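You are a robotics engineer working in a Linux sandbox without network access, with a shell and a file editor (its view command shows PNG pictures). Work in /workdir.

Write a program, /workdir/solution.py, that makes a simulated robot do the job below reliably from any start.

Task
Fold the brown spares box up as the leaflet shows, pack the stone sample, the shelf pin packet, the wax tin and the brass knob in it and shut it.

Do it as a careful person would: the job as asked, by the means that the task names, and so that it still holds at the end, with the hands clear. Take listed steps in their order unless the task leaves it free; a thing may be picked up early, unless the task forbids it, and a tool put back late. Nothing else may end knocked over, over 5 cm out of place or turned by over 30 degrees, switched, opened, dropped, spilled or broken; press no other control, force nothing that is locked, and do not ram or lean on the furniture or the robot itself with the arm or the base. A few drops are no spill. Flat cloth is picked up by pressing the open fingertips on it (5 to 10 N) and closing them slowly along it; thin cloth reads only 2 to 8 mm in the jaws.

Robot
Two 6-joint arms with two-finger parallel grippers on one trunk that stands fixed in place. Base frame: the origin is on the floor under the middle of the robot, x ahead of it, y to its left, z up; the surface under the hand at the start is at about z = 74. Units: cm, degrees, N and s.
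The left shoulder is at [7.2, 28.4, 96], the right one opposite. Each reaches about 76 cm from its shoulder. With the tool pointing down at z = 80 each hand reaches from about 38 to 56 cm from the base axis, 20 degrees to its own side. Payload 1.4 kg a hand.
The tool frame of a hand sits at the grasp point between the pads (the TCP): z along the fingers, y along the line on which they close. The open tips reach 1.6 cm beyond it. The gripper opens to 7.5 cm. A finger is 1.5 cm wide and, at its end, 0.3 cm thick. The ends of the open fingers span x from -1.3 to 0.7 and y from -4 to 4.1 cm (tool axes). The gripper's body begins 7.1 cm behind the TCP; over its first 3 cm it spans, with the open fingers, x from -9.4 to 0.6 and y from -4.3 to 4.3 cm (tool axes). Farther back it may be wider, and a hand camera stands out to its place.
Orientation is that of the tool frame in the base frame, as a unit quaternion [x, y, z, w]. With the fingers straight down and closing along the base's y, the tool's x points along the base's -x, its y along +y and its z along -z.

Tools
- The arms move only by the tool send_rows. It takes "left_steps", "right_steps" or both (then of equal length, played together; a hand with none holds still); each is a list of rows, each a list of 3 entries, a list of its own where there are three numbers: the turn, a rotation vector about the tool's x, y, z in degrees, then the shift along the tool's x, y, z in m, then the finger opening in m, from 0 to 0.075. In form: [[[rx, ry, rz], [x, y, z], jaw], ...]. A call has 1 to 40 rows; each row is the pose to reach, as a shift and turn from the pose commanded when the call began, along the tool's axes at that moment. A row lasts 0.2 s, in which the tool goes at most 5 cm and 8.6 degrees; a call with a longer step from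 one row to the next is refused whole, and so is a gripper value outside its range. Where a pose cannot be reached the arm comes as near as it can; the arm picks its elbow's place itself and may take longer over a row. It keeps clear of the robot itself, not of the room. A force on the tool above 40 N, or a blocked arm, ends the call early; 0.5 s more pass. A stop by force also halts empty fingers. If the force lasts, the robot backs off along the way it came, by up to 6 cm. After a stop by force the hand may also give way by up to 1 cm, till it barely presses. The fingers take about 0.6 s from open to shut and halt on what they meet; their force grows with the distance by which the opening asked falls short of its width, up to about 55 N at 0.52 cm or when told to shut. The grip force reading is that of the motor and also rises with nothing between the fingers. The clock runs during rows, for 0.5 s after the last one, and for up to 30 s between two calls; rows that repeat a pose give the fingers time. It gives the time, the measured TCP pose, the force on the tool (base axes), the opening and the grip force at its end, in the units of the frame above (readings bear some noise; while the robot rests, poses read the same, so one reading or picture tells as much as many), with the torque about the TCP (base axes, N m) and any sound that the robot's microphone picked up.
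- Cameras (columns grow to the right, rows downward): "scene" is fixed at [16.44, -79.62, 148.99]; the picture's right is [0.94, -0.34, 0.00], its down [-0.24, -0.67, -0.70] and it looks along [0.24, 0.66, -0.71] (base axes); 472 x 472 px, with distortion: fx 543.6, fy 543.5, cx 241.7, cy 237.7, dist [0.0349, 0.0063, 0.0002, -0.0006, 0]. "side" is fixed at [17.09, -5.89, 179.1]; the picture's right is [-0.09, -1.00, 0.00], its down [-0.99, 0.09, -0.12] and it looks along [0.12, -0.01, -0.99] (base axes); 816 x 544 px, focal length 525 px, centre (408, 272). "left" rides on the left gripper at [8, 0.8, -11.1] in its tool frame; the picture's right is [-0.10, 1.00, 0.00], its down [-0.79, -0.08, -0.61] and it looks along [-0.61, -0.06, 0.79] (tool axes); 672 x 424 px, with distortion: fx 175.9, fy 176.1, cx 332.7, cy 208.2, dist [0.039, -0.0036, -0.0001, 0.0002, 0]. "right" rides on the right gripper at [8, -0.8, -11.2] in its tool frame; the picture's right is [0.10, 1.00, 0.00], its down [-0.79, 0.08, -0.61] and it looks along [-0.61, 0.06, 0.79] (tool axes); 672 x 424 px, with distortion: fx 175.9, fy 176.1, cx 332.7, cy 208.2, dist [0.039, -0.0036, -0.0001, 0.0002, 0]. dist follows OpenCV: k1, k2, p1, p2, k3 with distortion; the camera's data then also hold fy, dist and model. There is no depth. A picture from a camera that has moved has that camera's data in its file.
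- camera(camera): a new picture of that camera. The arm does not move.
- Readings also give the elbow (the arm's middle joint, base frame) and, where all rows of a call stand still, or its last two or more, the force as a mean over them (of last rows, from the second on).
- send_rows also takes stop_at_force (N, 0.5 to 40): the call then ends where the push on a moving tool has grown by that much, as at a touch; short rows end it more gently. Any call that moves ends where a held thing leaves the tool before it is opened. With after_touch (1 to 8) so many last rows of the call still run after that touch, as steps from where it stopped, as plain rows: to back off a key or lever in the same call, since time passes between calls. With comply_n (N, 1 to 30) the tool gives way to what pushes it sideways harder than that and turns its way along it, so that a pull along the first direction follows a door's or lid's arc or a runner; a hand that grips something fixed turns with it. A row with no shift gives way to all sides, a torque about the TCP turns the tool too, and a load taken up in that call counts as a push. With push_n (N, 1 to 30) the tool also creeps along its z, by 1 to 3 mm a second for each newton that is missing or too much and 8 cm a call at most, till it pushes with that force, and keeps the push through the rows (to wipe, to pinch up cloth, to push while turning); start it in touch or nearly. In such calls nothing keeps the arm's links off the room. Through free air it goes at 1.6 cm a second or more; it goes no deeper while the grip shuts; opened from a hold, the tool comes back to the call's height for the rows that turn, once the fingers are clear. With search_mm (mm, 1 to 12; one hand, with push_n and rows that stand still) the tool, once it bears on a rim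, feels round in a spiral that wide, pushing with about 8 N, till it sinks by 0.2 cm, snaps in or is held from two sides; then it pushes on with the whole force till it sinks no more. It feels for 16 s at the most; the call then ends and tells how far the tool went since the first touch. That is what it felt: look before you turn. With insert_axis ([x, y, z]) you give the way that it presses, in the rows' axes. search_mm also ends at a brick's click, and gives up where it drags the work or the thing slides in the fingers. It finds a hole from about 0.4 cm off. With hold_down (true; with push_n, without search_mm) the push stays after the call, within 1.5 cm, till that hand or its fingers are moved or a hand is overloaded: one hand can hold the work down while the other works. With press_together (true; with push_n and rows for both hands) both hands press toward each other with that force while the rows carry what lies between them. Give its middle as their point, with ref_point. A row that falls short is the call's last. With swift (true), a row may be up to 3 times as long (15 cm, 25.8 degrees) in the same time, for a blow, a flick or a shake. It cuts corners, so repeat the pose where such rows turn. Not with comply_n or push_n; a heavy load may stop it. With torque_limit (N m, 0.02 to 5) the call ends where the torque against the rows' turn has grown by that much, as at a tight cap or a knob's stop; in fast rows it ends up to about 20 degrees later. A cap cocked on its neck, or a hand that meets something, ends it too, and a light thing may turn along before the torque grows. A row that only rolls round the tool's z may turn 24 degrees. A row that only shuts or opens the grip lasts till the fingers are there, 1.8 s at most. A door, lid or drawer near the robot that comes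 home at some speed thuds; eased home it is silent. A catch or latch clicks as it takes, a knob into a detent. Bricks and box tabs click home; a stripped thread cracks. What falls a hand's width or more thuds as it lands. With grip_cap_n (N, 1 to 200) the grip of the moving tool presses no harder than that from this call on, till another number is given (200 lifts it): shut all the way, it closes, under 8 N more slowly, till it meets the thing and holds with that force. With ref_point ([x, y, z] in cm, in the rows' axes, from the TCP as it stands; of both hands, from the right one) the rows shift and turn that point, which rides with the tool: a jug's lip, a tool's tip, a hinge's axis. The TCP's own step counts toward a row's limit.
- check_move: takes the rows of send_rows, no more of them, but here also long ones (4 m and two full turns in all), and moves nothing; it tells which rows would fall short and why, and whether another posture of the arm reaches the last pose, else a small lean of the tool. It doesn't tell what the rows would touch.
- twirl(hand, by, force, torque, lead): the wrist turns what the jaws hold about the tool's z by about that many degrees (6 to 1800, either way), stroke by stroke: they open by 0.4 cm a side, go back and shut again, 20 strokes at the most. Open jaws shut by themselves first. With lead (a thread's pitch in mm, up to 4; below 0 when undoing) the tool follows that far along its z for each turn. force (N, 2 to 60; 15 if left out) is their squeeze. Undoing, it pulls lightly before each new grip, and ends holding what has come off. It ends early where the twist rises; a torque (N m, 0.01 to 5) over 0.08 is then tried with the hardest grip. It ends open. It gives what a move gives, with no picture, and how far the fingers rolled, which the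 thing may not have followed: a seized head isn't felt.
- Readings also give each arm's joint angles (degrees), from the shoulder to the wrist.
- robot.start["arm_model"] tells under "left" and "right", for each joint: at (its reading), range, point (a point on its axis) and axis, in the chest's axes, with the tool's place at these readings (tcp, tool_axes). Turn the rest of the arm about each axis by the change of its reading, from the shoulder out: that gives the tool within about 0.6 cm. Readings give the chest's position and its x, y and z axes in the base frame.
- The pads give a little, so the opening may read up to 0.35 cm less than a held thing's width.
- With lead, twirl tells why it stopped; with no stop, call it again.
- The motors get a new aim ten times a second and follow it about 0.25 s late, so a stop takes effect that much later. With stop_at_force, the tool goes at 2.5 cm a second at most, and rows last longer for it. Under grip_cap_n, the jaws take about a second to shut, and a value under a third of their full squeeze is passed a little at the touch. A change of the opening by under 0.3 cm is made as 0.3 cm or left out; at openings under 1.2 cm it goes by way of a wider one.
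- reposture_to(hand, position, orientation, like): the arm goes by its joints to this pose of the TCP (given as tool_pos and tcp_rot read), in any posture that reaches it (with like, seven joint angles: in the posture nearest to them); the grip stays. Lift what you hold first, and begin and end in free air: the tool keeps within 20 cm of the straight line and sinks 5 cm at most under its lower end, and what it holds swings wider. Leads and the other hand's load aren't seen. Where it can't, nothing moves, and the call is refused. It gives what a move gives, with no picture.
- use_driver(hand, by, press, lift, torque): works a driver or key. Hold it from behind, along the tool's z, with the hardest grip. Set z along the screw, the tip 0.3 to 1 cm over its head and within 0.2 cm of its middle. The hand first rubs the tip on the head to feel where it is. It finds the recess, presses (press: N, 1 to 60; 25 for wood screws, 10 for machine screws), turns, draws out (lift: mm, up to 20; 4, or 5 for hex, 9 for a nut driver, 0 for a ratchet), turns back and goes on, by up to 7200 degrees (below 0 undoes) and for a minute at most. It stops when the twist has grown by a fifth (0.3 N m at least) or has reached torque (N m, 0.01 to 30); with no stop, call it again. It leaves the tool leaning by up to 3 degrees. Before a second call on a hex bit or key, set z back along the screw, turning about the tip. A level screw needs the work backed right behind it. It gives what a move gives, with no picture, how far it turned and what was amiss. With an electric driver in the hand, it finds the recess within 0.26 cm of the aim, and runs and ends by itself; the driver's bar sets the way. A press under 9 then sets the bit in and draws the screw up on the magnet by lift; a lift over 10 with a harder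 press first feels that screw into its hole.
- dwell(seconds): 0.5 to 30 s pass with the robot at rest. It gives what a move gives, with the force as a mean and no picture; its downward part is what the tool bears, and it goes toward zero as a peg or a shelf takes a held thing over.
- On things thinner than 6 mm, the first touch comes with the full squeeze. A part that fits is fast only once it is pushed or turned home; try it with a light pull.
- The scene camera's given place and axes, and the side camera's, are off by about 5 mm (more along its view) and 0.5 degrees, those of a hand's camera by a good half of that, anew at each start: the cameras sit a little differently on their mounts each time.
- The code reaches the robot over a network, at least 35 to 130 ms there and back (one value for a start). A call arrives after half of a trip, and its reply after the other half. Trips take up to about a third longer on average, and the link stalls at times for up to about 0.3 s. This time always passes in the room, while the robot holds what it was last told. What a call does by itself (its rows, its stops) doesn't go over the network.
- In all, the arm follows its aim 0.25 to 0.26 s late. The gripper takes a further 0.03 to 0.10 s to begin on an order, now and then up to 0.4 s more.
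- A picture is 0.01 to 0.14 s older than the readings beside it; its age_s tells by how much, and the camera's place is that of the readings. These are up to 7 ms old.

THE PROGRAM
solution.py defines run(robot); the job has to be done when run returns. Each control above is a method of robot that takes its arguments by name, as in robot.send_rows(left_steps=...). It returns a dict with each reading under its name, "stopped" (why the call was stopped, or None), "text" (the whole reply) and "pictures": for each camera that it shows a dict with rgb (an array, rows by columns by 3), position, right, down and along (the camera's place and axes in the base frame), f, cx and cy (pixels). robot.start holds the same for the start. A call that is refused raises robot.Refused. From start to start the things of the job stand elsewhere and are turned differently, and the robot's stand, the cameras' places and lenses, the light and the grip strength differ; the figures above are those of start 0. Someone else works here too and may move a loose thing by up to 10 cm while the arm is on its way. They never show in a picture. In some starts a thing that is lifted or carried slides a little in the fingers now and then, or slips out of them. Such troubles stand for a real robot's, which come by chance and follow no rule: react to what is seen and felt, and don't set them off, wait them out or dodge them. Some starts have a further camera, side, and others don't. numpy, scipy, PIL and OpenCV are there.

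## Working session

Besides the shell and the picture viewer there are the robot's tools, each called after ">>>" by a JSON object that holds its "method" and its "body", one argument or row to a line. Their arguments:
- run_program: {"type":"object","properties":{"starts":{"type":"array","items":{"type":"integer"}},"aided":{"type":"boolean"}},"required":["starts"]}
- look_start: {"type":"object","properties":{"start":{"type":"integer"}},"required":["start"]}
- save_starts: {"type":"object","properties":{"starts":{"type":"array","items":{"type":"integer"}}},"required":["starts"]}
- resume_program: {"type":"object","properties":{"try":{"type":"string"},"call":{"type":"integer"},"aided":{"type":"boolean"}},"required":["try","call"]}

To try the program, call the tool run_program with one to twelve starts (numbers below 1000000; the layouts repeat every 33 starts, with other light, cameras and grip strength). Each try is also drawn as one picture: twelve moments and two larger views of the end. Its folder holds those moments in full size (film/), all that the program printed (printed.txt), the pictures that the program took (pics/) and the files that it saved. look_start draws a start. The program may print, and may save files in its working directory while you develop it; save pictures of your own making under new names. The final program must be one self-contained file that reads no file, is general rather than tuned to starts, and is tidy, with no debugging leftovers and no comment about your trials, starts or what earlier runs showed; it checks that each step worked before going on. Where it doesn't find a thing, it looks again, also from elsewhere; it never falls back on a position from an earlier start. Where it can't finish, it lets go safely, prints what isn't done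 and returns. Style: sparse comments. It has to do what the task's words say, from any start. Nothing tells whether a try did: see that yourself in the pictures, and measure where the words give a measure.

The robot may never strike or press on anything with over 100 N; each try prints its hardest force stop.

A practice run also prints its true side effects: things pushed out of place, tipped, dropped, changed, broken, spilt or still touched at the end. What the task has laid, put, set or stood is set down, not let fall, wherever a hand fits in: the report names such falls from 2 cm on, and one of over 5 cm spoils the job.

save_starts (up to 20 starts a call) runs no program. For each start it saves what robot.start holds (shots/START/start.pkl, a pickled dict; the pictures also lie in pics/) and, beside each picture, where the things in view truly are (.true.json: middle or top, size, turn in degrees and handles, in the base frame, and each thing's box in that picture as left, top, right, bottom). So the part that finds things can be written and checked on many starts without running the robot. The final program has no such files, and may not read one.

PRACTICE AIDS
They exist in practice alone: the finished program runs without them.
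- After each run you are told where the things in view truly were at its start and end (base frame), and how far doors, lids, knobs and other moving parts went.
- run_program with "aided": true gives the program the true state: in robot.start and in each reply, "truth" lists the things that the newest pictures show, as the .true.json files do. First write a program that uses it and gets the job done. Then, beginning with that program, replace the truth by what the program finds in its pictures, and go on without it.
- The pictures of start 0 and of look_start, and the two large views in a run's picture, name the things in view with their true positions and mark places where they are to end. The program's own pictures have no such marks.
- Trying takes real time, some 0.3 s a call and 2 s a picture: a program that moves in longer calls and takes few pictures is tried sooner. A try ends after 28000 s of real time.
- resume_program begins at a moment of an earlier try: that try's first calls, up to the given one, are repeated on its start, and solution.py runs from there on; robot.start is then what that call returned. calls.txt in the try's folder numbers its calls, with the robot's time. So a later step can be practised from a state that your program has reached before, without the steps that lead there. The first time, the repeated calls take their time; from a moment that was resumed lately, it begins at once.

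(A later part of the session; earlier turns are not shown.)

```bash
cd /workdir; cat src/d_cell.py src/e_things.py
```

```text
# ---------------------------------------------------------------- moving and looking

WORLD = np.eye(4)
Shot = namedtuple('Shot', 'camera view nominal q reading')
Sighting = namedtuple('Sighting', 'shot placing camera weight')
ARM_SPREAD = [1, 1, 1, 4, 4, 4] + [0.25] * 3 + [0.3] * 3 + [0.4, 0.4, 1, 0.5]


def at(R, p, jaw=None):
    return pose(R, p), jaw


class Cell:
    """The two arms and the cameras, with what is known of the box."""

    def __init__(self, robot):
        self.robot = robot
        self.arms = {hand: Arm(hand, robot.start) for hand in HANDS}
        self.scene_errors, self.whites = np.zeros(6), {}
        self.sightings, self.placings = [], []
        self.box, self.angles, self.clicks = WORLD, {}, 0
        self.things, self.table, self.limit, self.place = {}, None, None, None
        self.dead_ends = []

    def call(self, control, **arguments):
        try:
            reply = getattr(self.robot, control)(**arguments)
        except self.robot.Refused as refusal:
            for arm in self.arms.values():
                arm.resync()
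            raise Unreachable(f'{control} was refused: {refusal}') from None
        for arm in self.arms.values():
            arm.read(reply)
        self.clicks += sum(line.count('click') for line in reply['text'].splitlines() if line.startswith('heard'))
        return reply

    def wait(self, seconds):
        self.call('dwell', seconds=seconds)

    def jump(self, hand, P):
        """Goes through free air to a pose in the base frame, which also sets the commanded pose anew."""
        arm = self.arms[hand]
        q = arm.solve(P, arm.q)
        tool = arm.chain(q)[0]
        self.call('reposture_to', hand=hand, position=tool[:3, 3].tolist(),
                  orientation=Rotation.from_matrix(tool[:3, :3]).as_quat().tolist())
        arm.sent, arm.q_sent, arm.aim, arm.heading, arm.offset = tool, q, P, np.zeros(6), np.zeros(3)

    def plan(self, ways, speed, spin, jaw_speed):
        """Rows that take the hands, in step, along straight lines through their (pose, jaw) waypoints."""
        rows = [{hand: (self.arms[hand].aim, self.arms[hand].q_sent, self.arms[hand].jaw) for hand in ways}]
        for i in range(max(map(len, ways.values()))):
            legs, n = {}, 1
            for hand, way in ways.items():
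                (A, _, jaw), (B, to_jaw) = rows[-1][hand], way[min(i, len(way) - 1)]
                to_jaw = jaw if to_jaw is None else to_jaw
                legs[hand] = A, B, jaw, to_jaw
                n = max(n, *apart(A, B) / (speed, spin), abs(to_jaw - jaw) / jaw_speed)
            for k in sweep(0, 1, 1.001 / n)[1:]:
                row = {}
                for hand, (A, B, jaw, to_jaw) in legs.items():
                    arm, P = self.arms[hand], blend(A, B, k)
                    row[hand] = P, arm.solve(shift(*arm.offset) @ P, rows[-1][hand][1]), jaw + (to_jaw - jaw) * k
                rows.append(row)
        return rows[1:]

    def move_both(self, ways, frame=None, speed=3, spin=6, jaw_speed=2, hold=0, **options):
        """Moves the hands through waypoints, which are in the box frame unless another is given."""
        frame = self.box if frame is None else frame
        rows = self.plan({hand: [(frame @ P, jaw) for P, jaw in way] for hand, way in ways.items()},
                         speed, spin, jaw_speed)
        rows += rows[-1:] * hold
        while rows:
            steps = {hand + '_steps': self.steps(hand, rows[:40]) for hand in ways}
            reply = self.call('send_rows', **steps, **options)
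            stopped = reply['stopped'] or ('out of reach' if 'out of reach' in reply['text'] else None)
            if not stopped:
                rows = rows[40:]
                continue
            for hand in ways:
                self.arms[hand].resync()
                if not reply['stopped']:
                    self.dead_ends.append(self.arms[hand].aim)
            reached = re.search(r'row (\d+)', stopped)
            if 'left the tool' not in stopped or not reached:
                raise (Trouble if reply['stopped'] else Unreachable)(f'a move was stopped: {stopped}')
            rest = rows[max(int(reached[1]) - 1, 0):] or rows[-1:]
            rows = self.plan({hand: [row[hand][::2] for row in rest] for hand in ways}, speed, spin, OPEN)

    def reaches(self, ways, frame=WORLD):
        try:
            self.plan({hand: [(frame @ P, jaw) for P, jaw in way] for hand, way in ways.items()}, 4, 10, OPEN)
        except Unreachable:
            return False
        return True

    def move(self, hand, *way, **how):
        self.move_both({hand: way}, **how)

    def steps(self, hand, rows):
        arm = self.arms[hand]
        origin = inv(arm.sent)
        poses = [origin @ arm.command(*row[hand]) for row in rows]
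        return [[turn_of(D[:3, :3]).tolist(), (D[:3, 3] / 100).tolist(), float(np.clip(row[hand][2], 0, OPEN)) / 100]
                for D, row in zip(poses, rows)]

    def settle(self, hand, gain=1.0, limit=2.0):
        """Moves on by what the hand is short of its aim."""
        arm = self.arms[hand]
        arm.trim(gain, limit)
        self.move(hand, (arm.aim, None), frame=WORLD, hold=1)

    def relax(self, *hands):
        for arm in map(self.arms.get, hands):
            arm.aim, arm.offset = shift(*arm.offset) @ arm.aim, np.zeros(3)

    def aim(self, hand):
        return inv(self.box) @ self.arms[hand].aim

    def tip(self, hand):
        return (inv(self.box) @ self.arms[hand].now())[:3, 3]

    def camera_of(self, shot, errors=None):
        if shot.camera == 'scene':
            return nudged(shot.nominal, self.scene_errors if errors is None else errors)
        arm = self.arms[shot.camera]
        return arm.true_camera(shot.q, shot.reading, shot.nominal, arm.errors if errors is None else errors)

    def shoot(self, camera):
        picture = self.robot.camera(camera=camera)['pictures'][camera]
        hidden = [BEAM]
        for hand, arm in self.arms.items():
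            gripper, links = arm.silhouette()
            hidden += gripper if hand == camera else gripper + links
        arm = self.arms.get(camera)
        shot = Shot(camera, None, camera_pose(picture), arm and arm.q, arm and arm.reading)
        view = View(picture, self.camera_of(shot), hidden, self.whites.get(camera))
        self.whites[camera] = view.white
        return shot._replace(view=view)

    def views(self, cameras=('scene', *HANDS)):
        return [self.shoot(camera).view for camera in cameras]

    def calibrate(self, shots):
        """Takes shots of the flat blank where it now lies, and fits the errors of arms and cameras to all so far."""
        earlier = self.sightings
        self.placings.append([*self.box[:2, 3], yaw_of(self.box)])
        for rough in (True, False):
            self.sightings = list(earlier)
            for shot in shots:
                shot.view.camera = self.camera_of(shot)
                good, due = align(shot.view, self.box, rough)
                if good > max(25, 0.55 * due):
                    spread = 2 * shot.view.spread + np.diag(np.repeat([0.08, 0.2], 3) ** 2)
                    self.sightings.append(Sighting(shot._replace(view=None), len(self.placings) - 1,
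                                                   inv(self.box) @ shot.view.camera, inv(np.linalg.cholesky(spread))))
            self.fit_errors()
        for shot in shots:
            shot.view.camera = self.camera_of(shot)
        seen = [s.shot.camera for s in self.sightings[len(earlier):]]
        if min(seen.count(hand) for hand in HANDS) < 2:
            raise Trouble('the flat box is not seen well enough')

    def fit_errors(self):
        def split(x):
            return dict(zip((*HANDS, 'scene'), np.split(x[:38], (16, 32)))), x[38:].reshape(-1, 3)

        def misses(x):
            errors, placings = split(x)
            seen = [s.weight @ difference(flat(*placings[s.placing]) @ s.camera,
                                          self.camera_of(s.shot, errors[s.shot.camera])) for s in self.sightings]
            seen = [miss / (1 + miss @ miss / 30) ** 0.25 for miss in seen]
            return np.concatenate([*seen, x[:38] / (ARM_SPREAD * 2 + [0.6] * 6), (x[38:] - start[38:]) / 10])

        start = np.concatenate([arm.errors for arm in self.arms.values()] + [self.scene_errors, *self.placings])
        errors, placings = split(least_squares(misses, start, ftol=1e-3, max_nfev=15).x)
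        for hand, arm in self.arms.items():
            arm.errors = errors[hand]
            arm.aim = arm.true_tool(arm.q_sent, arm.chain(arm.q_sent)[0], arm.errors) @ TIP
        self.scene_errors, self.placings = errors['scene'], list(placings)
        self.box = flat(*placings[-1])


def ready(cell):
    """Both hands beside the box, looking at it."""
    cell.relax(*HANDS)
    cell.move_both({hand: [at(lean(hand, 10, 0, 90), (34, g * 21, TABLE + 13), OPEN)] for hand, g in SIDE.items()},
                   WORLD, hold=1)


def room_at(cell, P, jaw=OPEN):
    return card_distance(placed(cell.box, cell.angles), apply(P, gripper_skin(round(jaw)))).min()


def way_round(cell, hand, P, jaw):
    """Waypoints in the base frame that take the gripper to P, clear of the card."""
    arm, found = cell.arms[hand], []
    wide = max(jaw, arm.jaw)
    enough = min(2, room_at(cell, arm.aim, wide) - 0.2, room_at(cell, P, wide) - 0.2)
    for aside, up in (0, 0), (0, 5), (6, 3), (8, 9), (13, 0), (14, 8):
        D = shift(0, SIDE[hand] * aside, up)
        for way in [P], [D @ arm.aim, P], [D @ P, P], [D @ arm.aim, D @ P, P]:
            if len(way) > 1 if aside or up else len(way) == 1:
                try:
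                    rows = cell.plan({hand: [(Q, jaw) for Q in way]}, 3, 10, OPEN)
                except Unreachable:
                    continue
                found.append((min(room_at(cell, row[hand][0], wide) for row in rows), [(Q, jaw) for Q in way]))
                if found[-1][0] > enough:
                    return found[-1][1]
    return max(found, key=lambda f: f[0])[1] if found else [(P, jaw)]


def travel(cell, goals, frame=None, **how):
    """Takes each hand round the box to its (pose, jaw)."""
    frame = cell.box if frame is None else frame
    cell.move_both({hand: way_round(cell, hand, frame @ P, jaw) for hand, (P, jaw) in goals.items()}, WORLD, **how)


def tour(cell, stops, frame=None, hands=HANDS):
    """Shots from mirrored stops (lean angles, place)."""
    shots = []
    for angles, (x, y, z) in stops:
        goals = {hand: at(lean(hand, *angles), (x, SIDE[hand] * y, z), OPEN) for hand in hands}
        with suppress(Unreachable):
            travel(cell, goals, frame, hold=1)
        shots += [cell.shoot(hand) for hand in hands]
    return shots


def locate(cell, views, spans, *guesses):
    """Fits the box to the views, from the angles so far or from guesses; looks wider if it has been moved."""
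    cameras = [view.camera for view in views]

    def fit(box, angles):
        for view, camera in zip(views, cameras):
            view.camera = camera
        box, angles, support = fit_box(views, box, angles, spans)
        good, due = sum(support.values())
        return 2 * good - due, good / (due + 20), box, angles, support

    fits = []
    for angles in *guesses, cell.angles:
        if not fits or fits[-1][1] < 0.88:
            fits.append(fit(cell.box, angles))
    if max(f[1] for f in fits) < 0.65:
        around = [cell.box @ pose(rz(yaw), (x, y, 0)) for x in range(-12, 13, 3) for y in range(-12, 13, 3)
                  for yaw in range(-36, 37, 12)]
        for angles in *guesses, cell.angles:
            fits.append(fit(max(around, key=lambda P: area_score(views, placed(P, angles))), angles))
    _, share, box, angles, support = max(fits, key=lambda f: f[0])
    if share < 0.45:
        raise Trouble('the box is not seen well enough')
    cell.box, cell.angles = flat(*box[:2, 3], yaw_of(box)), angles
    return support


# ---------------------------------------------------------------- handling the things

TABLE_GRID = table_grid((0, 80), (-70, 70), 1)
SURVEY = [((0, 0, 0), (33, 17, 98)), ((10, 22, 25), (42, 16, 98)), ((-10, 5, -15), (38, 32, 98)),
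          ((15, 0, 75), (33, 20, 94))]


def raised(P, height):
    return shift(z=height) @ P


def home(hand, jaw=None):
    return at(lean(hand, 0, 0, 15), (34, SIDE[hand] * 25, TABLE + 15), jaw)


def spot_near(cell, hand, name, where, within):
    """Looks for the thing round a place with the hand's camera, leaving out the card that stands in between."""
    view, (x, y) = cell.shoot(hand).view, where[:2, 3]
    hidden = np.zeros(view.known.shape, np.uint8)
    for P, corners in zip(placed(cell.box, cell.angles), CORNERS):
        if np.prod(apply(inv(P), [view.camera[:3, 3], (x, y, TABLE + 1)])[:, 2]) < 0:
            view.paint(hidden, apply(P, corners), 1)
    view.known *= 1 - cv2.dilate(hidden, np.ones((9, 9), np.uint8))
    return find_thing([view], name, (max(x - within, 19), x + within), (y - within, y + within))


def search(cell, names):
    """Looks the table over, from more and more places, till these things are found."""
    views = []
    for stop in SURVEY:
        views += [shot.view for shot in tour(cell, [stop], WORLD)] + cell.views(['scene'])
        cell.things.update({name: find_thing(views, name) for name in names})
        if all(cell.things[name] is not None for name in names):
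            return
    raise Trouble('the ' + ' and the '.join(name for name in names if cell.things[name] is None) + ' cannot be found')


def is_packed(cell, name):
    where = cell.things[name]
    return bool(cell.angles) and where is not None and (abs(apply(inv(cell.box), where[:3, 3])[:2]) < (6.5, 9.5)).all()


def opening(cell, name):
    return THINGS[name].pinch[2] + 1 if is_packed(cell, name) else OPEN


def leeway(cell, name, P):
    """The room that the open gripper at P has from the table, the other things and the raised card."""
    points = apply(P, gripper_skin(opening(cell, name)))
    low = points[points[:, 2] < TABLE + 2.4]
    gaps = [norm(low[:, :2] - where[:2, 3], axis=1).min() - radius(other)
            for other, where in cell.things.items() if other != name and where is not None]
    if cell.angles:
        gaps.append(card_distance(placed(cell.box, cell.angles), points[points[:, 2] > TABLE + 1.5]).min() - 0.7)
    return min(gaps + [2]) if points[:, 2].min() > TABLE + 0.1 else -9


def bearing(cell, hand, where):
    x, y, _ = where[:3, 3] - cell.arms[hand].points[0]
    return np.degrees(np.arctan2(y, x))


def hand_for(cell, name):
    return 'left' if cell.things[name][1, 3] > 0 else 'right'


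def grasps(cell, name, any_way):
    """Fingertip poses in the thing's frame that take it by its sides, the handiest first."""
    where, thing = cell.things[name], THINGS[name]
    found = []
    for yaw in range(0, 360, 15 if thing.round else 90 if any_way and thing.size[1] < 6 else 180):
        twist = wrap(yaw_of(where) + yaw - bearing(cell, hand_for(cell, name), where))
        for tilt in (0, 12, -12, 24, -24, 34, 43) if any_way else (0,):
            for roll in (0, -10, 10) if any_way else (0,):
                height = thing.pinch[0] + 0.4 * sin(abs(tilt)) + 0.05 * abs(roll)
                G = pose(rz(yaw)) @ pose(rx(-roll) @ ry(-tilt) @ DOWN, (0.6 * sin(tilt), 0, height))
                room = leeway(cell, name, where @ G)
                if room > -0.5 and abs(twist) < 135:
                    risk = max(0, 1 - room) + 2 * sum((apart(where @ G, P) < (14, 30)).all() for P in cell.dead_ends)
                    found.append((abs(tilt) + 2 * abs(roll) + abs(twist) / 8 + 40 * risk, G))
    return [G for _, G in sorted(found, key=lambda f: f[0])]


def go_home(cell, hand):
    if apart(cell.arms[hand].aim, home(hand)[0])[0] > 2:
        travel(cell, {hand: home(hand, OPEN)}, WORLD)


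def approach(cell, name, any_way=False):
    """A grasp and the way to a pose over it, if there is one within reach."""
    hand = hand_for(cell, name)
    for least_elbow, G in product((45, 25), grasps(cell, name, any_way)):
        P = cell.things[name] @ G
        for way in [(raised(P, 9), OPEN)], [home(hand, OPEN), (raised(P, 9), OPEN)]:
            if (cell.reaches({hand: way + [(P, OPEN), (raised(shift(0.4) @ P, 3), OPEN)]})
                    and cell.plan({hand: way}, 4, 10, OPEN)[-1][hand][1][2] > least_elbow):
                return G, way
    return None, None


def pull_in(cell, name):
    """Draws a thing that lies too far or too near for a grasp along with the fingertips."""
    where, hand = cell.things[name], hand_for(cell, name)
    way_in = np.array([38, SIDE[hand] * 33, TABLE]) - where[:3, 3]
    along, length = way_in / norm(way_in), min(norm(way_in), 11)
    rim = -(solid(name) @ where[:3, :3].T @ along).min()
    leans = [(rz(bearing(cell, hand, where)) @ ry(-tilt) @ DOWN, tilt) for tilt in (20, 32, 42, 48)]
    for R, tilt in leans + [(lean(hand, 0, -25, 90), 25)]:
        behind = rim + 1.8 + 1.6 * sin(tilt) / cos(tilt)
        start, end = (pose(R, where[:3, 3] + d * along + (0, 0, 0.9)) for d in (-behind, length - behind + 1))
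        down, pull = [home(hand, 2), (raised(start, 6), 2), (raised(start, 2), 2)], [(start, 2), (end, 2)]
        if cell.reaches({hand: down + pull}):
            cell.move(hand, *down, frame=WORLD)
            cell.move(hand, *pull, frame=WORLD, speed=1)
            cell.move(hand, (shift(*-along) @ end, 2), (raised(end, 9), OPEN), frame=WORLD, hold=1)
            cell.things[name] = spot_near(cell, hand, name, shift(*along * length / 2) @ where, 12)
            return
    cell.things[name] = None
    raise Trouble(f'the {name} is out of reach')


def pick(cell, name, any_way=False):
    """Takes the thing, still on the table, from straight above or any way. Gives the hand and the grasp."""
    _, least, most, force = THINGS[name].pinch
    for _ in range(8):
        if cell.things[name] is None:
            search(cell, [name])
        hand, jaw = hand_for(cell, name), opening(cell, name)
        arm = cell.arms[hand]
        cell.relax(hand)
        go_home(cell, OTHER[hand])
        G, way = approach(cell, name, any_way)
        if G is None:
            if is_packed(cell, name):
                break
            (pull_in if any_way else park)(cell, name)
            continue
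        cell.move(hand, *way, frame=WORLD, hold=5)
        for height, within in (3, 1.5), (2.6, 0.8):
            before = cell.things[name]
            seen = cell.things[name] = spot_near(cell, hand, name, before, 13)
            if seen is None:
                break
            swing = 0 if THINGS[name].round else wrap(yaw_of(seen) - yaw_of(before), 180)
            seen = cell.things[name] = flat(*seen[:2, 3], yaw_of(before) + swing)
            if apart(seen, before)[0] > within or abs(swing) > 12 or not cell.reaches({hand: [(seen @ G, jaw)]}):
                break
            cell.move(hand, (raised(seen @ G, height), jaw), frame=WORLD, speed=2, hold=3)
            arm.trim()
        else:
            cell.move(hand, (seen @ G, jaw), frame=WORLD, speed=0.6, hold=1)
            if arm.miss()[2] > -0.7:
                cell.move(hand, (seen @ G, 0), frame=WORLD, hold=4, grip_cap_n=force)
                if least < arm.width < most:
                    cell.relax(hand)
                    return hand, G
                cell.move(hand, (arm.aim, jaw), frame=WORLD, hold=1)
        cell.move(hand, (shift(z=TABLE + 9 - arm.aim[2, 3]) @ arm.aim, jaw), frame=WORLD)
    cell.things[name] = None
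    raise Trouble(f'the {name} could not be taken')


def carry(cell, hand, name, way, **how):
    """Moves a held thing, and checks that it is still in the fingers."""
    cell.move(hand, *[(P, 0) for P in way], frame=WORLD, **how)
    if cell.arms[hand].width < THINGS[name].pinch[1] - 0.4:
        cell.things[name] = None
        raise Trouble(f'the {name} slipped out of the fingers')


def set_down(cell, hand, name, P, gap=OPEN, rise=8):
    """Lowers the held thing from just above to the fingertip pose P, and lets it go."""
    arm = cell.arms[hand]
    arm.trim()
    carry(cell, hand, name, [raised(P, 0.05)], speed=1, hold=1)
    jaw = min(arm.width + gap, OPEN)
    cell.move(hand, (P, jaw), frame=WORLD, hold=2)
    cell.relax(hand)
    cell.move(hand, (raised(P, rise), jaw), frame=WORLD, hold=1, grip_cap_n=200)


def is_aside(p, room, swept):
    """Whether a spot is clear of where the hands work and of the card in each of these placings."""
    return abs(p[1]) - room > 23 and all(card_distance(panels, [(*p, TABLE)])[0] > room + 1.5 for panels in swept)


def park(cell, name, swept=None):
    """Sets a thing aside, where it is out of the way and easy to take again."""
    hand, G = pick(cell, name, any_way=True)
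    where, g, room = cell.things[name], SIDE[hand], radius(name) + 1
    swept = swept or [placed(cell.box, cell.angles)]
    others = [P[:2, 3] for other, P in cell.things.items() if other != name and P is not None]
    spots = [np.array((x, g * y)) for x in range(28, 52, 2) for y in range(26, 47, 2)]
    spots = [p for p in spots if is_aside(p, room, swept) and all(norm(p - q) > 10 for q in others)
             and cell.table[norm(TABLE_GRID[..., :2] - p, axis=2) < room + 1].all()]
    for p in sorted(spots, key=lambda p: norm(p - where[:2, 3]) + norm(p - (38, g * 30))):
        heading = yaw_of((where @ G)[:3, :3] @ DOWN)
        for swing in sorted((0, -heading / 2, -heading), key=lambda a: abs(heading + a)):
            goal = flat(*p, yaw_of(where) + swing)
            way = [raised(where @ G, 2.8), raised(goal @ G, 2.8)]
            if cell.reaches({hand: [(P, 0) for P in way + [goal @ G, raised(goal @ G, 8)]]}):
                carry(cell, hand, name, way, speed=2, hold=1)
                set_down(cell, hand, name, goal @ G)
                cell.things[name] = spot_near(cell, hand, name, goal, 6)
                cell.move(hand, home(hand, OPEN), frame=WORLD)
                return
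    set_down(cell, hand, name, where @ G)
    raise Trouble(f'there is no room to set the {name} aside')
```

```bash
cd /workdir; cat src/f_blank.py src/g_walls.py
```

```text
# ---------------------------------------------------------------- laying the blank out

MIDDLE = shift(6)
WORK_PLACE, LEAST_X = flat(39.2, 0, 0), 38.2


def survey(cell):
    """Finds the blank, the things and the free table, and learns the errors of the arms."""
    for hand in sorted(HANDS, key=lambda h: SIDE[h] * cell.arms[h].reading[1, 3]):
        cell.jump(hand, pose(DOWN, (30, SIDE[hand] * 20, 97)))
    shots = [cell.shoot('scene')] + tour(cell, SURVEY, WORLD) + [cell.shoot('scene')]
    views = [shot.view for shot in shots]

    def fit(box):
        total = 0
        for shot in shots:
            shot.view.camera = cell.camera_of(shot)
            good, due = align(shot.view, box, True)
            total += 2 * good - due
        return total
    cell.box = max(blank_guesses(views), key=fit)
    cell.calibrate(shots)
    cell.limit = leaflet_foot(views, far_extent(cell.box, {}) - 1) - 0.9
    cell.place = flat(min(WORK_PLACE[0, 3], cell.limit - far_extent(WORLD, {})), 0, 0)
    cell.things = {name: find_thing(views, name) for name in THINGS}
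    cell.table = table_map(views, TABLE_GRID) > 0.55
    for name, where in cell.things.items():
        if where is not None:
            cell.table |= norm(TABLE_GRID - where[:3, 3], axis=2) < radius(name) + 3


def is_in_place(cell, slack=1.0):
    x, y, _, _, _, yaw = difference(cell.place, cell.box) / slack
    return -0.6 < x < 1.5 and abs(y) < 2.5 and abs(yaw) < 3.5


def stroke(box, goal, limit, most):
    """Poses of the blank on its way toward the goal, turning by so much at the most."""
    swing = np.clip(wrap(yaw_of(goal) - yaw_of(box)), -most, most)
    a, b = (box @ MIDDLE)[:2, 3], (goal @ MIDDLE)[:2, 3]
    path = [flat(*a + k * (b - a), yaw_of(box) + k * swing) @ inv(MIDDLE) for k in np.linspace(0, 1, 9)]
    return [box] + [shift(min(0, limit - far_extent(P, {}))) @ P for P in path[1:]]


def clear_table(cell):
    """Sets aside what lies where the blank and the hands will go, or is awkward to reach."""
    path = [cell.box]
    for _ in range(4):
        path += stroke(path[-1], cell.place, cell.limit, 56)
    swept = [placed(P, {}) for P in path]
    missing = [name for name, P in cell.things.items() if P is None]
    if missing:
        search(cell, missing)
    cell.move_both({hand: [home(hand, OPEN)] for hand in HANDS}, WORLD)
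    for name in sorted(THINGS, key=lambda n: -abs(cell.things[n][1, 3])):
        p = cell.things[name][:2, 3]
        if not is_aside(p, radius(name), swept) or norm(abs(p) - (6, 30)) > 46:
            park(cell, name, swept)


def press_spots(path, least):
    """Pairs of spots on the blank, the widest first, that the hands may follow side by side along the path."""
    spots, panels = table_grid((-15, 28), (-13, 14), 2, -TABLE).reshape(-1, 3), placed(WORLD, {})
    for a in range(0, 360, 45):
        spots = spots[card_distance(panels, spots + (1.9 * cos(a), 1.9 * sin(a), 0)) < 0.3]
    tracks = np.array([apply(P, spots)[:, :2] for P in path])
    left, right = (np.flatnonzero(((tracks[..., 0] > 28) & (norm(tracks - (4, g * 26), axis=2) < 47)).all(0))
                   for g in SIDE.values())
    between = tracks[:, left, None] - tracks[:, None, right]
    span = norm(between[0], axis=2) * (between[..., 1].min(0) > 13)
    pairs = sorted(np.argwhere(span > least), key=lambda ij: -span[tuple(ij)])
    return [{'left': spots[left[i]], 'right': spots[right[j]]} for i, j in pairs[:200:25]]


def bear_down(cell, ways, force):
    """Feels for the card with the fingertips, and presses on it with about this force."""
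    arms = [cell.arms[hand] for hand in ways]
    for _ in range(8):
        short = [force - arm.force[2] if arm.miss()[2] + arm.offset[2] < -0.08 else force for arm in arms]
        if max(map(abs, short)) < 0.35 * force:
            return
        for arm, missing in zip(arms, short):
            arm.offset[2] = max(arm.offset[2] - missing / 45, -2)
        cell.move_both(ways, WORLD, hold=1)


def drag(cell, goal):
    """One stroke toward the goal with two fingertips pressed on the flat blank."""
    def ways(poses, *heights):
        return {hand: [at(lean(hand, 15), apply(P, spots[hand]) + (0, 0, z), 0) for P in poses for z in heights]
                for hand in HANDS}

    for most, least in (56, 26), (42, 26), (28, 24), (14, 20), (0, 13):
        path = stroke(cell.box, goal, cell.limit, most)
        for spots in press_spots(path, least):
            if cell.reaches(ways(path[:1], 7, 0)) and cell.reaches(ways(path, -1)):
                break
        else:
            continue
        break
    else:
        raise Trouble('the flat box is out of reach')
    cell.move_both(ways(path[:1], 7, 1.5), WORLD, hold=2, grip_cap_n=200)
    cell.move_both(ways(path[:1], 0), WORLD, speed=0.7, hold=1)
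    for part in path[:4], path[3:7], path[6:]:
        bear_down(cell, ways(part[:1], 0), 11)
        cell.move_both(ways(part, 0), WORLD, speed=1.2, hold=1)
    for arm in cell.arms.values():
        arm.offset[:2] = arm.miss()[:2].clip(-1.8, 1.8)
    with suppress(Unreachable):
        cell.move_both(ways(path[-1:], 0), WORLD, hold=1)
    cell.relax(*HANDS)
    cell.move_both(ways(path[-1:], 1, 5), WORLD)
    cell.box = path[-1]


def lay_out(cell):
    """Slides and turns the blank to the place where both hands can work on it."""
    for strokes in range(14):
        if is_in_place(cell, 2 if strokes < 9 else 3):
            return
        drag(cell, cell.place)
        ready(cell)
        locate(cell, cell.views(), {})
    raise Trouble('the flat box does not slide into place')


CLOSE_UPS = [((10, 0, 0), (-4, 12, 16)), ((45, -10, 0), (-2, 12, 8)), ((20, 10, 45), (0, 12, 10)),
             ((15, 0, 90), (-4, 13, 8)), ((5, 10, 10), (4, 9, 9)), ((30, 0, -20), (-2, 9, 10))]


def close_look(cell):
    shots = tour(cell, CLOSE_UPS)
    ready(cell)
    cell.calibrate(shots + [cell.shoot('scene')])


# ---------------------------------------------------------------- folding the walls

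SPRING_BACK = 0.58
EAR_IN = 76
# the range of angles to search, the angle that a fold should leave, and the least that will do
Crease = namedtuple('Crease', 'low high likely least', defaults=(None, -180))
FROM_SIDE = (35, 0, 90), (0, 14, 12)
FROM_FRONT = (10, 25, 0), (-4, 12, 12)


def measure(cell, creases, views):
    hoped = {name: crease.likely for name, crease in creases.items() if crease.likely is not None}
    locate(cell, views, {name: crease[:2] for name, crease in creases.items()}, {**cell.angles, **hoped})


def look(cell, creases, stops=(FROM_SIDE, FROM_FRONT), hands=HANDS):
    """Measures the box's pose and the creases. Gives those that are not folded far enough."""
    cell.relax(*hands)
    middle = flat(np.clip(cell.box[0, 3], 33, 43), np.clip(cell.box[1, 3], -6, 6), 0)
    views = [shot.view for shot in tour(cell, stops, middle, hands)] + cell.views(['scene'])
    try:
        measure(cell, creases, views)
    except Trouble:
        measure(cell, creases, [shot.view for shot in tour(cell, SURVEY, WORLD, hands)] + cell.views(['scene']))
    return [name for name, crease in creases.items() if cell.angles[name] < crease.least]


def pinch(along, broad, p):
    """A fingertip pose at p, from the way the fingers point and the way their broad side goes."""
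    z = np.array(along) / norm(along)
    y = np.cross(broad, z)
    y /= norm(y)
    return pose(np.c_[np.cross(y, z), y, z], p)


def drawn_back(P, distance):
    return P @ shift(z=-distance)


def astride(hand, x, z, jaw, finger=0, pitch=0, y=3, roll=18):
    """The jaws close along the box's X. (x, z) is their middle, or the tip of the near (-1) or far (1) finger."""
    middle = np.array([x, SIDE[hand] * y, z]) - finger * jaw / 2 * np.array([cos(pitch), 0, sin(pitch)])
    return at(ry(-pitch) @ lean(hand, roll, 0, 90), middle, jaw)


def shut_on_card(cell, hand, *way, force=200, most=0.45):
    cell.move(hand, *way, (way[-1][0], 0), speed=2, hold=3, grip_cap_n=force)
    if not 0.04 < cell.arms[hand].width < most:
        raise Trouble(f'the {hand} hand did not get hold of the card')


def outside(cell, hand, P, distance):
    """A pose within reach that is drawn back from P in the plane of the card."""
    poses = [drawn_back(P @ pose(ry(a)), d) for d in (distance, distance - 2) for a in (0, -12, 12)]
    return next((Q for Q in poses if cell.reaches({hand: [(Q, None)]}, cell.box)), poses[0])


def take_card(cell, hand, P, force=200, gap=4, most=0.45):
    """Comes in along the fingers and pinches the card at P."""
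    travel(cell, {hand: (outside(cell, hand, P, 8), gap)})
    shut_on_card(cell, hand, (P, gap), force=force, most=most)


def let_go(cell, hand, gap=3, distance=8):
    P = cell.aim(hand)
    cell.move(hand, (P, gap), hold=1)
    cell.relax(hand)
    cell.move(hand, (outside(cell, hand, P, distance), gap), grip_cap_n=200)


def side_grip(cell, hand, x, pitch=0, angle=88):
    g, name = SIDE[hand], hand + ' side'
    return frames({name: angle})[name] @ pinch((sin(pitch), -g * cos(pitch), 0), (1, 0, 0), (x, g * 12.6, CARD / 2))


def tipped_forward(angle, pivot=-6.95):
    return shift(angle / 8, 0, min(angle / 25, 1)) @ about(ry(-angle), (pivot, 0, 0))


def slide_to(cell, hand, place):
    """Moves the box, which this hand holds, along the table."""
    P, cell.box = cell.aim(hand), place
    cell.move(hand, (P, 0), speed=1, spin=3, hold=1)
    cell.settle(hand)


def keep_in_place(cell, slack):
    """Brings the box to its place if it is not there."""
    if cell.angles.get('right side', 0) < 60:
        lay_out(cell)
    elif not is_in_place(cell, slack):
        take_card(cell, 'right', side_grip(cell, 'right', 0, 0, 86))
        slide_to(cell, 'right', cell.place)
        let_go(cell, 'right')
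        look(cell, {})


def is_cramped(cell):
    """Whether the leaflet keeps the flat box too near the robot for work at its front."""
    return cell.place[0, 3] < LEAST_X


def hold_out(cell, hand, G, force):
    """Holds the box by a side. A cramped box is carried out, so that its lid leans on the leaflet."""
    take_card(cell, hand, G, 40 if is_cramped(cell) else force)
    if is_cramped(cell):
        pivot = -6.95 if min(cell.angles[h + ' front ear'] for h in HANDS) > 60 else -12.6
        way = [(tipped_forward(a, pivot) @ G, 0) for a in sweep(0, 24, 6)]
        cell.move(hand, *way)
        cell.box = WORK_PLACE
        cell.move(hand, *way[::-1], speed=1, spin=3, hold=1)
        cell.settle(hand)


def put_back(cell, hand):
    if is_cramped(cell):
        slide_to(cell, hand, cell.place)
    let_go(cell, hand)


def fold_side(cell, attempt, hand):
    """Levers the side's edge off the table with one finger, then pushes the side over till it stays upright."""
    g, other, R = SIDE[hand], OTHER[hand], lean(hand, 55)
    rest = cell.angles.get(hand + ' side', 0)

    def tip(y, z):
        return at(R, (0, g * y, z) - R[:, 1] * g * 2, 4)

    def arc(r, start, end):
        return [tip(10.1 + r * cos(a), r * sin(a)) for a in sweep(start, end, 8)]

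    def press(z):
        return at(lean(other, 15), (0, -g * 3, z), 0)

    keep_in_place(cell, 2)
    cell.move_both({hand: [tip(17, 8), tip(17, 4)], other: [press(10), press(1.2)]}, hold=1, grip_cap_n=200)
    cell.move(other, press(-0.3), speed=0.7, hold=1)
    bear_down(cell, {other: [(cell.arms[other].aim, 0)]}, 18)
    cell.move(hand, tip(16.2, 1.2))
    cell.move(hand, tip(16.2, -0.8), speed=0.7, hold=1)
    table = -0.8 - cell.arms[hand].miss()[2]
    if rest < 15:
        low, deep = table - 0.35, (0, 0.15, -0.15, 0.3, 0)[attempt]
        cell.move(hand, tip(16, low), tip(14.85 - deep, low), tip(14.25 - deep, low + 0.55), *arc(4.25 - deep, 8, 32),
                  *arc(4.5, 40, 80), tip(16.5, 5), speed=0.8)
    fold = 156 + (min(2 * attempt + 88 - rest, 12) if rest > 70 else 0)
    cell.move(hand, tip(16.5, table + 0.25), tip(14, table + 0.25), speed=1)
    cell.move(hand, *arc(4, 15, fold), hold=1)
    cell.wait(6)
    cell.move(hand, *arc(4, 130, 60), tip(16, 9))
    cell.relax(other)
    cell.move(other, press(11))


def fold_ear(cell, hand, end, fold):
    """Pinches the ear and turns it about its crease."""
    g, name, e = SIDE[hand], f'{hand} {end} ear', 1 if end == 'back' else -1
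    rest = cell.angles[name]

    def grip(a):
        G = pinch((e * sin(slant), -g * cos(slant), 0), (e, 0, 0), (e * 9.4, g * 13.3, CARD / 2))
        return frames({hand + ' side': 86, name: a})[name] @ G

    for slant, least in ((0, 28), (8, 33), (8, 38), (15, 44)) if end == 'front' else ((4, rest), (9, rest)):
        start = max(rest, least)
        around = pose(grip(start)[:3, :3], grip(rest)[:3, 3])
        above = [(drawn_back(grip(90 if end == 'front' else start), 7), 7), (drawn_back(around, 6), 7)]
        if cell.reaches({hand: above + [(shift(-0.1) @ around, 7), (grip(start), 3)]}, cell.box):
            break
    cell.move(hand, *above)
    while fold > 134 and not cell.reaches({hand: [(grip(a), 0) for a in sweep(start, fold + 0.5, 20)]}, cell.box):
        fold -= 2
    shut_on_card(cell, hand, (around, 7), (grip(start), 3), force=20)
    cell.move(hand, *[(grip(a), 0) for a in sweep(start, fold, 6.5)], spin=7)
    cell.wait(5)
    cell.move(hand, *[(grip(a), 0) for a in sweep(fold, SPRING_BACK * fold, 6.5)], spin=7)
    let_go(cell, hand, 2.5)


def fold_ears(cell, attempt, hand, ends):
    other = OTHER[hand]
    keep_in_place(cell, 0.5 if attempt else 1)
    ends = [end for end in ends if cell.angles[f'{hand} {end} ear'] < EAR_IN]
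    (hold_out if 'front' in ends else take_card)(cell, other, side_grip(cell, other, -1, 0, 84), 20)
    for end in ends:
        fold_ear(cell, hand, end, 146 + 2 * min(attempt, 2))
    cell.move(hand, (shift(0, SIDE[hand] * 6, 1) @ cell.aim(hand), None))
    cell.move(other, (side_grip(cell, other, -1, 0, 96), 0), hold=2)
    put_back(cell, other)


def tip_forward(cell, attempt, hand):
    """Tips the box onto its front, which creases the front wall and lifts its edge off the table."""
    G, most = side_grip(cell, hand, 0, -12, 86), 55 + 4 * min(attempt, 3)

    def tipped(a, box):
        return blend(box, WORK_PLACE, ramp(a, 10, 35)) @ tipped_forward(a) @ G, 0

    take_card(cell, hand, G)
    cell.move(hand, *[tipped(a, cell.box) for a in sweep(5, most, 5)], frame=WORLD)
    cell.wait(4)
    cell.box = cell.place
    cell.move(hand, *[tipped(a, cell.box) for a in sweep(most - 5, 3, 5)], frame=WORLD)
    let_go(cell, hand)


def hold_down(cell, hand):
    """Holds the box by a side, pressing it on the table."""
    G = side_grip(cell, hand, 2.8, 0, 89)
    hold_out(cell, hand, G, 40)
    cell.move(hand, (drawn_back(G, -0.5), 0))


def crease_top(cell, attempt, hand):
    """Pinches the inner wall and bends it over the front wall till it keeps a square fold."""
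    def near(x, z, jaw=7.4, pitch=0):
        return astride(hand, x, z, jaw, -1, pitch, 0, 33)

    def bent(front, tilt, wall=5.25):
        return near(-6.95 - wall * cos(front) + 2.6 * sin(tilt), 0.1 + wall * sin(front) + 2.6 * cos(tilt), 0, -tilt)

    keep_in_place(cell, 0.5 if attempt else 1)
    front, top = cell.angles['front'], cell.angles.get('top', 0)
    hold_down(cell, OTHER[hand])
    travel(cell, {hand: astride(hand, -8, 13, 7.4, 0, 0, 10, 33)})
    if top < 30:
        ways = [[near(-18.3, z, 7.4, pitch) for z in (9, 2.3)] for pitch in (0, -4, -8, -12)]
        cell.move(hand, *next((way for way in ways if cell.reaches({hand: way}, cell.box)), ways[0]))
        cell.move(hand, *[near(-6.95 - 10.6 * cos(a), 10.7 * sin(a) - np.interp(a, (20, 62), (1.4, 2.7)))
                          for a in range(22, 95, 8)], speed=1.5)
        cell.move(hand, near(-6.6, 7.95, 0), jaw_speed=1, hold=2, grip_cap_n=200)
        cell.move(hand, *[bent(*a, 4.8) for a in ((100, 15), (100, 30), (80, 34))], speed=1)
    else:
        take_card(cell, hand, bent(front, front + top - 90)[0], gap=5)
    cell.move(hand, bent(55, 40, 4.9), bent(30, 47, 4.9), bent(8, 53, 5), bent(-8, 55, 5), speed=1, hold=1)
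    cell.wait(5)
    cell.move(hand, bent(20, 50), bent(40, 50), bent(56, 50), bent(34, 33), speed=1)
    let_go(cell, hand)
    put_back(cell, OTHER[hand])


def roll_inner(cell, hand):
    """One finger stands the front wall up, the other rolls the inner wall down behind the ears."""
    arm = cell.arms[hand]

    def near(x, z, jaw=7.4, pitch=0):
        return astride(hand, x, z, jaw, -1, pitch)

    cell.move(hand, near(-13.4, 10.5), near(-13.4, 1.3), grip_cap_n=30)
    cell.move(hand, *[near(-7.05 - 5.3 * cos(a), max(1.3, 5.3 * sin(a) - 1.2)) for a in range(30, 88, 8)], speed=1)
    for stop in ((-7.3, 4.3, 7.4, 38), (-7.3, 4.3, 7.4, 38), (-7.4, 4.2, 4.6, 38), (-7.3, 4, 4.4, 18),
                 (-7.2, 3.6, 4.2, 4), (-7.1, 2.8, 3.5), (-7.05, 2.2, 2.7), (-7.05, 1.8, 1.6)):
        arm.trim(0.7, 1.6)
        cell.move(hand, near(*stop), speed=1, jaw_speed=0.5)
        if arm.width > stop[2] + 0.7:
            raise Trouble('the inner wall jams')


def latch_inner(cell, attempt, hand):
    """Squeezes the doubled wall and drags its inner side down till both tabs click into the floor."""
    keep_in_place(cell, 1)
    hold_down(cell, OTHER[hand])
    travel(cell, {hand: astride(hand, -10, 13, 7.4, y=12)})
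    if cell.angles['front'] < 80:
        cell.clicks = 0
        roll_inner(cell, hand)
    else:
        cell.move(hand, astride(hand, -6.3, 9, 4), astride(hand, -6.3, 2.5, 4))
    for y, force in (3, 12), (3, 17), (5.5, 14), (2, 22):
        if cell.clicks >= 2:
            break

        def wall(z, jaw):
            return astride(hand, -6.65, z, jaw, y=y)
        cell.relax(hand)
        cell.move(hand, wall(1.7, 2.4), wall(0.6, 2.4), speed=1, jaw_speed=1, hold=1)
        cell.move(hand, wall(0.8, 1.4), wall(1.4, 0.6), wall(1.9, 0), speed=0.3, hold=3, grip_cap_n=25)
        cell.move(hand, wall(1.9, 0), hold=2, grip_cap_n=force)
        cell.move(hand, wall(0, 0), speed=0.3, hold=1)
        cell.move(hand, wall(0.6, 0), wall(0.6, 2.4))
    let_go(cell, hand, 3, 9)
    put_back(cell, OTHER[hand])


def fold_till(cell, creases, action, *arguments, stops=(FROM_SIDE, FROM_FRONT), done=lambda: True):
    """Tries a fold, with a look after each try."""
    for attempt in range(5):
        try:
            action(cell, attempt, *arguments)
        except Trouble as trouble:
            print(trouble)
            withdraw(cell)
            with suppress(Trouble):
                measure(cell, creases, cell.views())
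        short = look(cell, creases, stops)
        if not short and done():
            return
    raise Trouble(f'the {(short or list(creases))[0]} does not stay folded')


def put_side_up(cell, hand):
    creases = {hand + ' side': Crease(0, 110, 87, 82), hand + ' front ear': Crease(-40, 5),
               hand + ' back ear': Crease(-40, 5)}
    fold_till(cell, creases, fold_side, hand)


def put_ears_in(cell, hand, ends=('back', 'front')):
    creases = {f'{hand} {end} ear': Crease(-40, 110, 85, EAR_IN) for end in ends}
    fold_till(cell, {**creases, 'left side': Crease(70, 100), 'right side': Crease(70, 100)}, fold_ears, hand, ends)


def put_back_ears_in(cell):
    """A cramped box needs both back ears in before its lid can be lifted."""
    for hand in HANDS if is_cramped(cell) else ():
        put_ears_in(cell, hand, ['back'])


def start_front(cell):
    fold_till(cell, {'front': Crease(0, 50, 24, 16), 'right side': Crease(70, 100)}, tip_forward, 'right')


def start_inner(cell):
    fold_till(cell, {'front': Crease(5, 60, 25), 'top': Crease(0, 120, 82, 70)}, crease_top, 'left')


def put_front_up(cell):
    creases = {'front': Crease(10, 100, 90, 84), 'top': Crease(60, 110, 90), 'inner': Crease(-10, 110, 90)}
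    fold_till(cell, creases, latch_inner, 'left', done=lambda: cell.clicks >= 2)
    cell.angles.update(top=90, inner=90)
```

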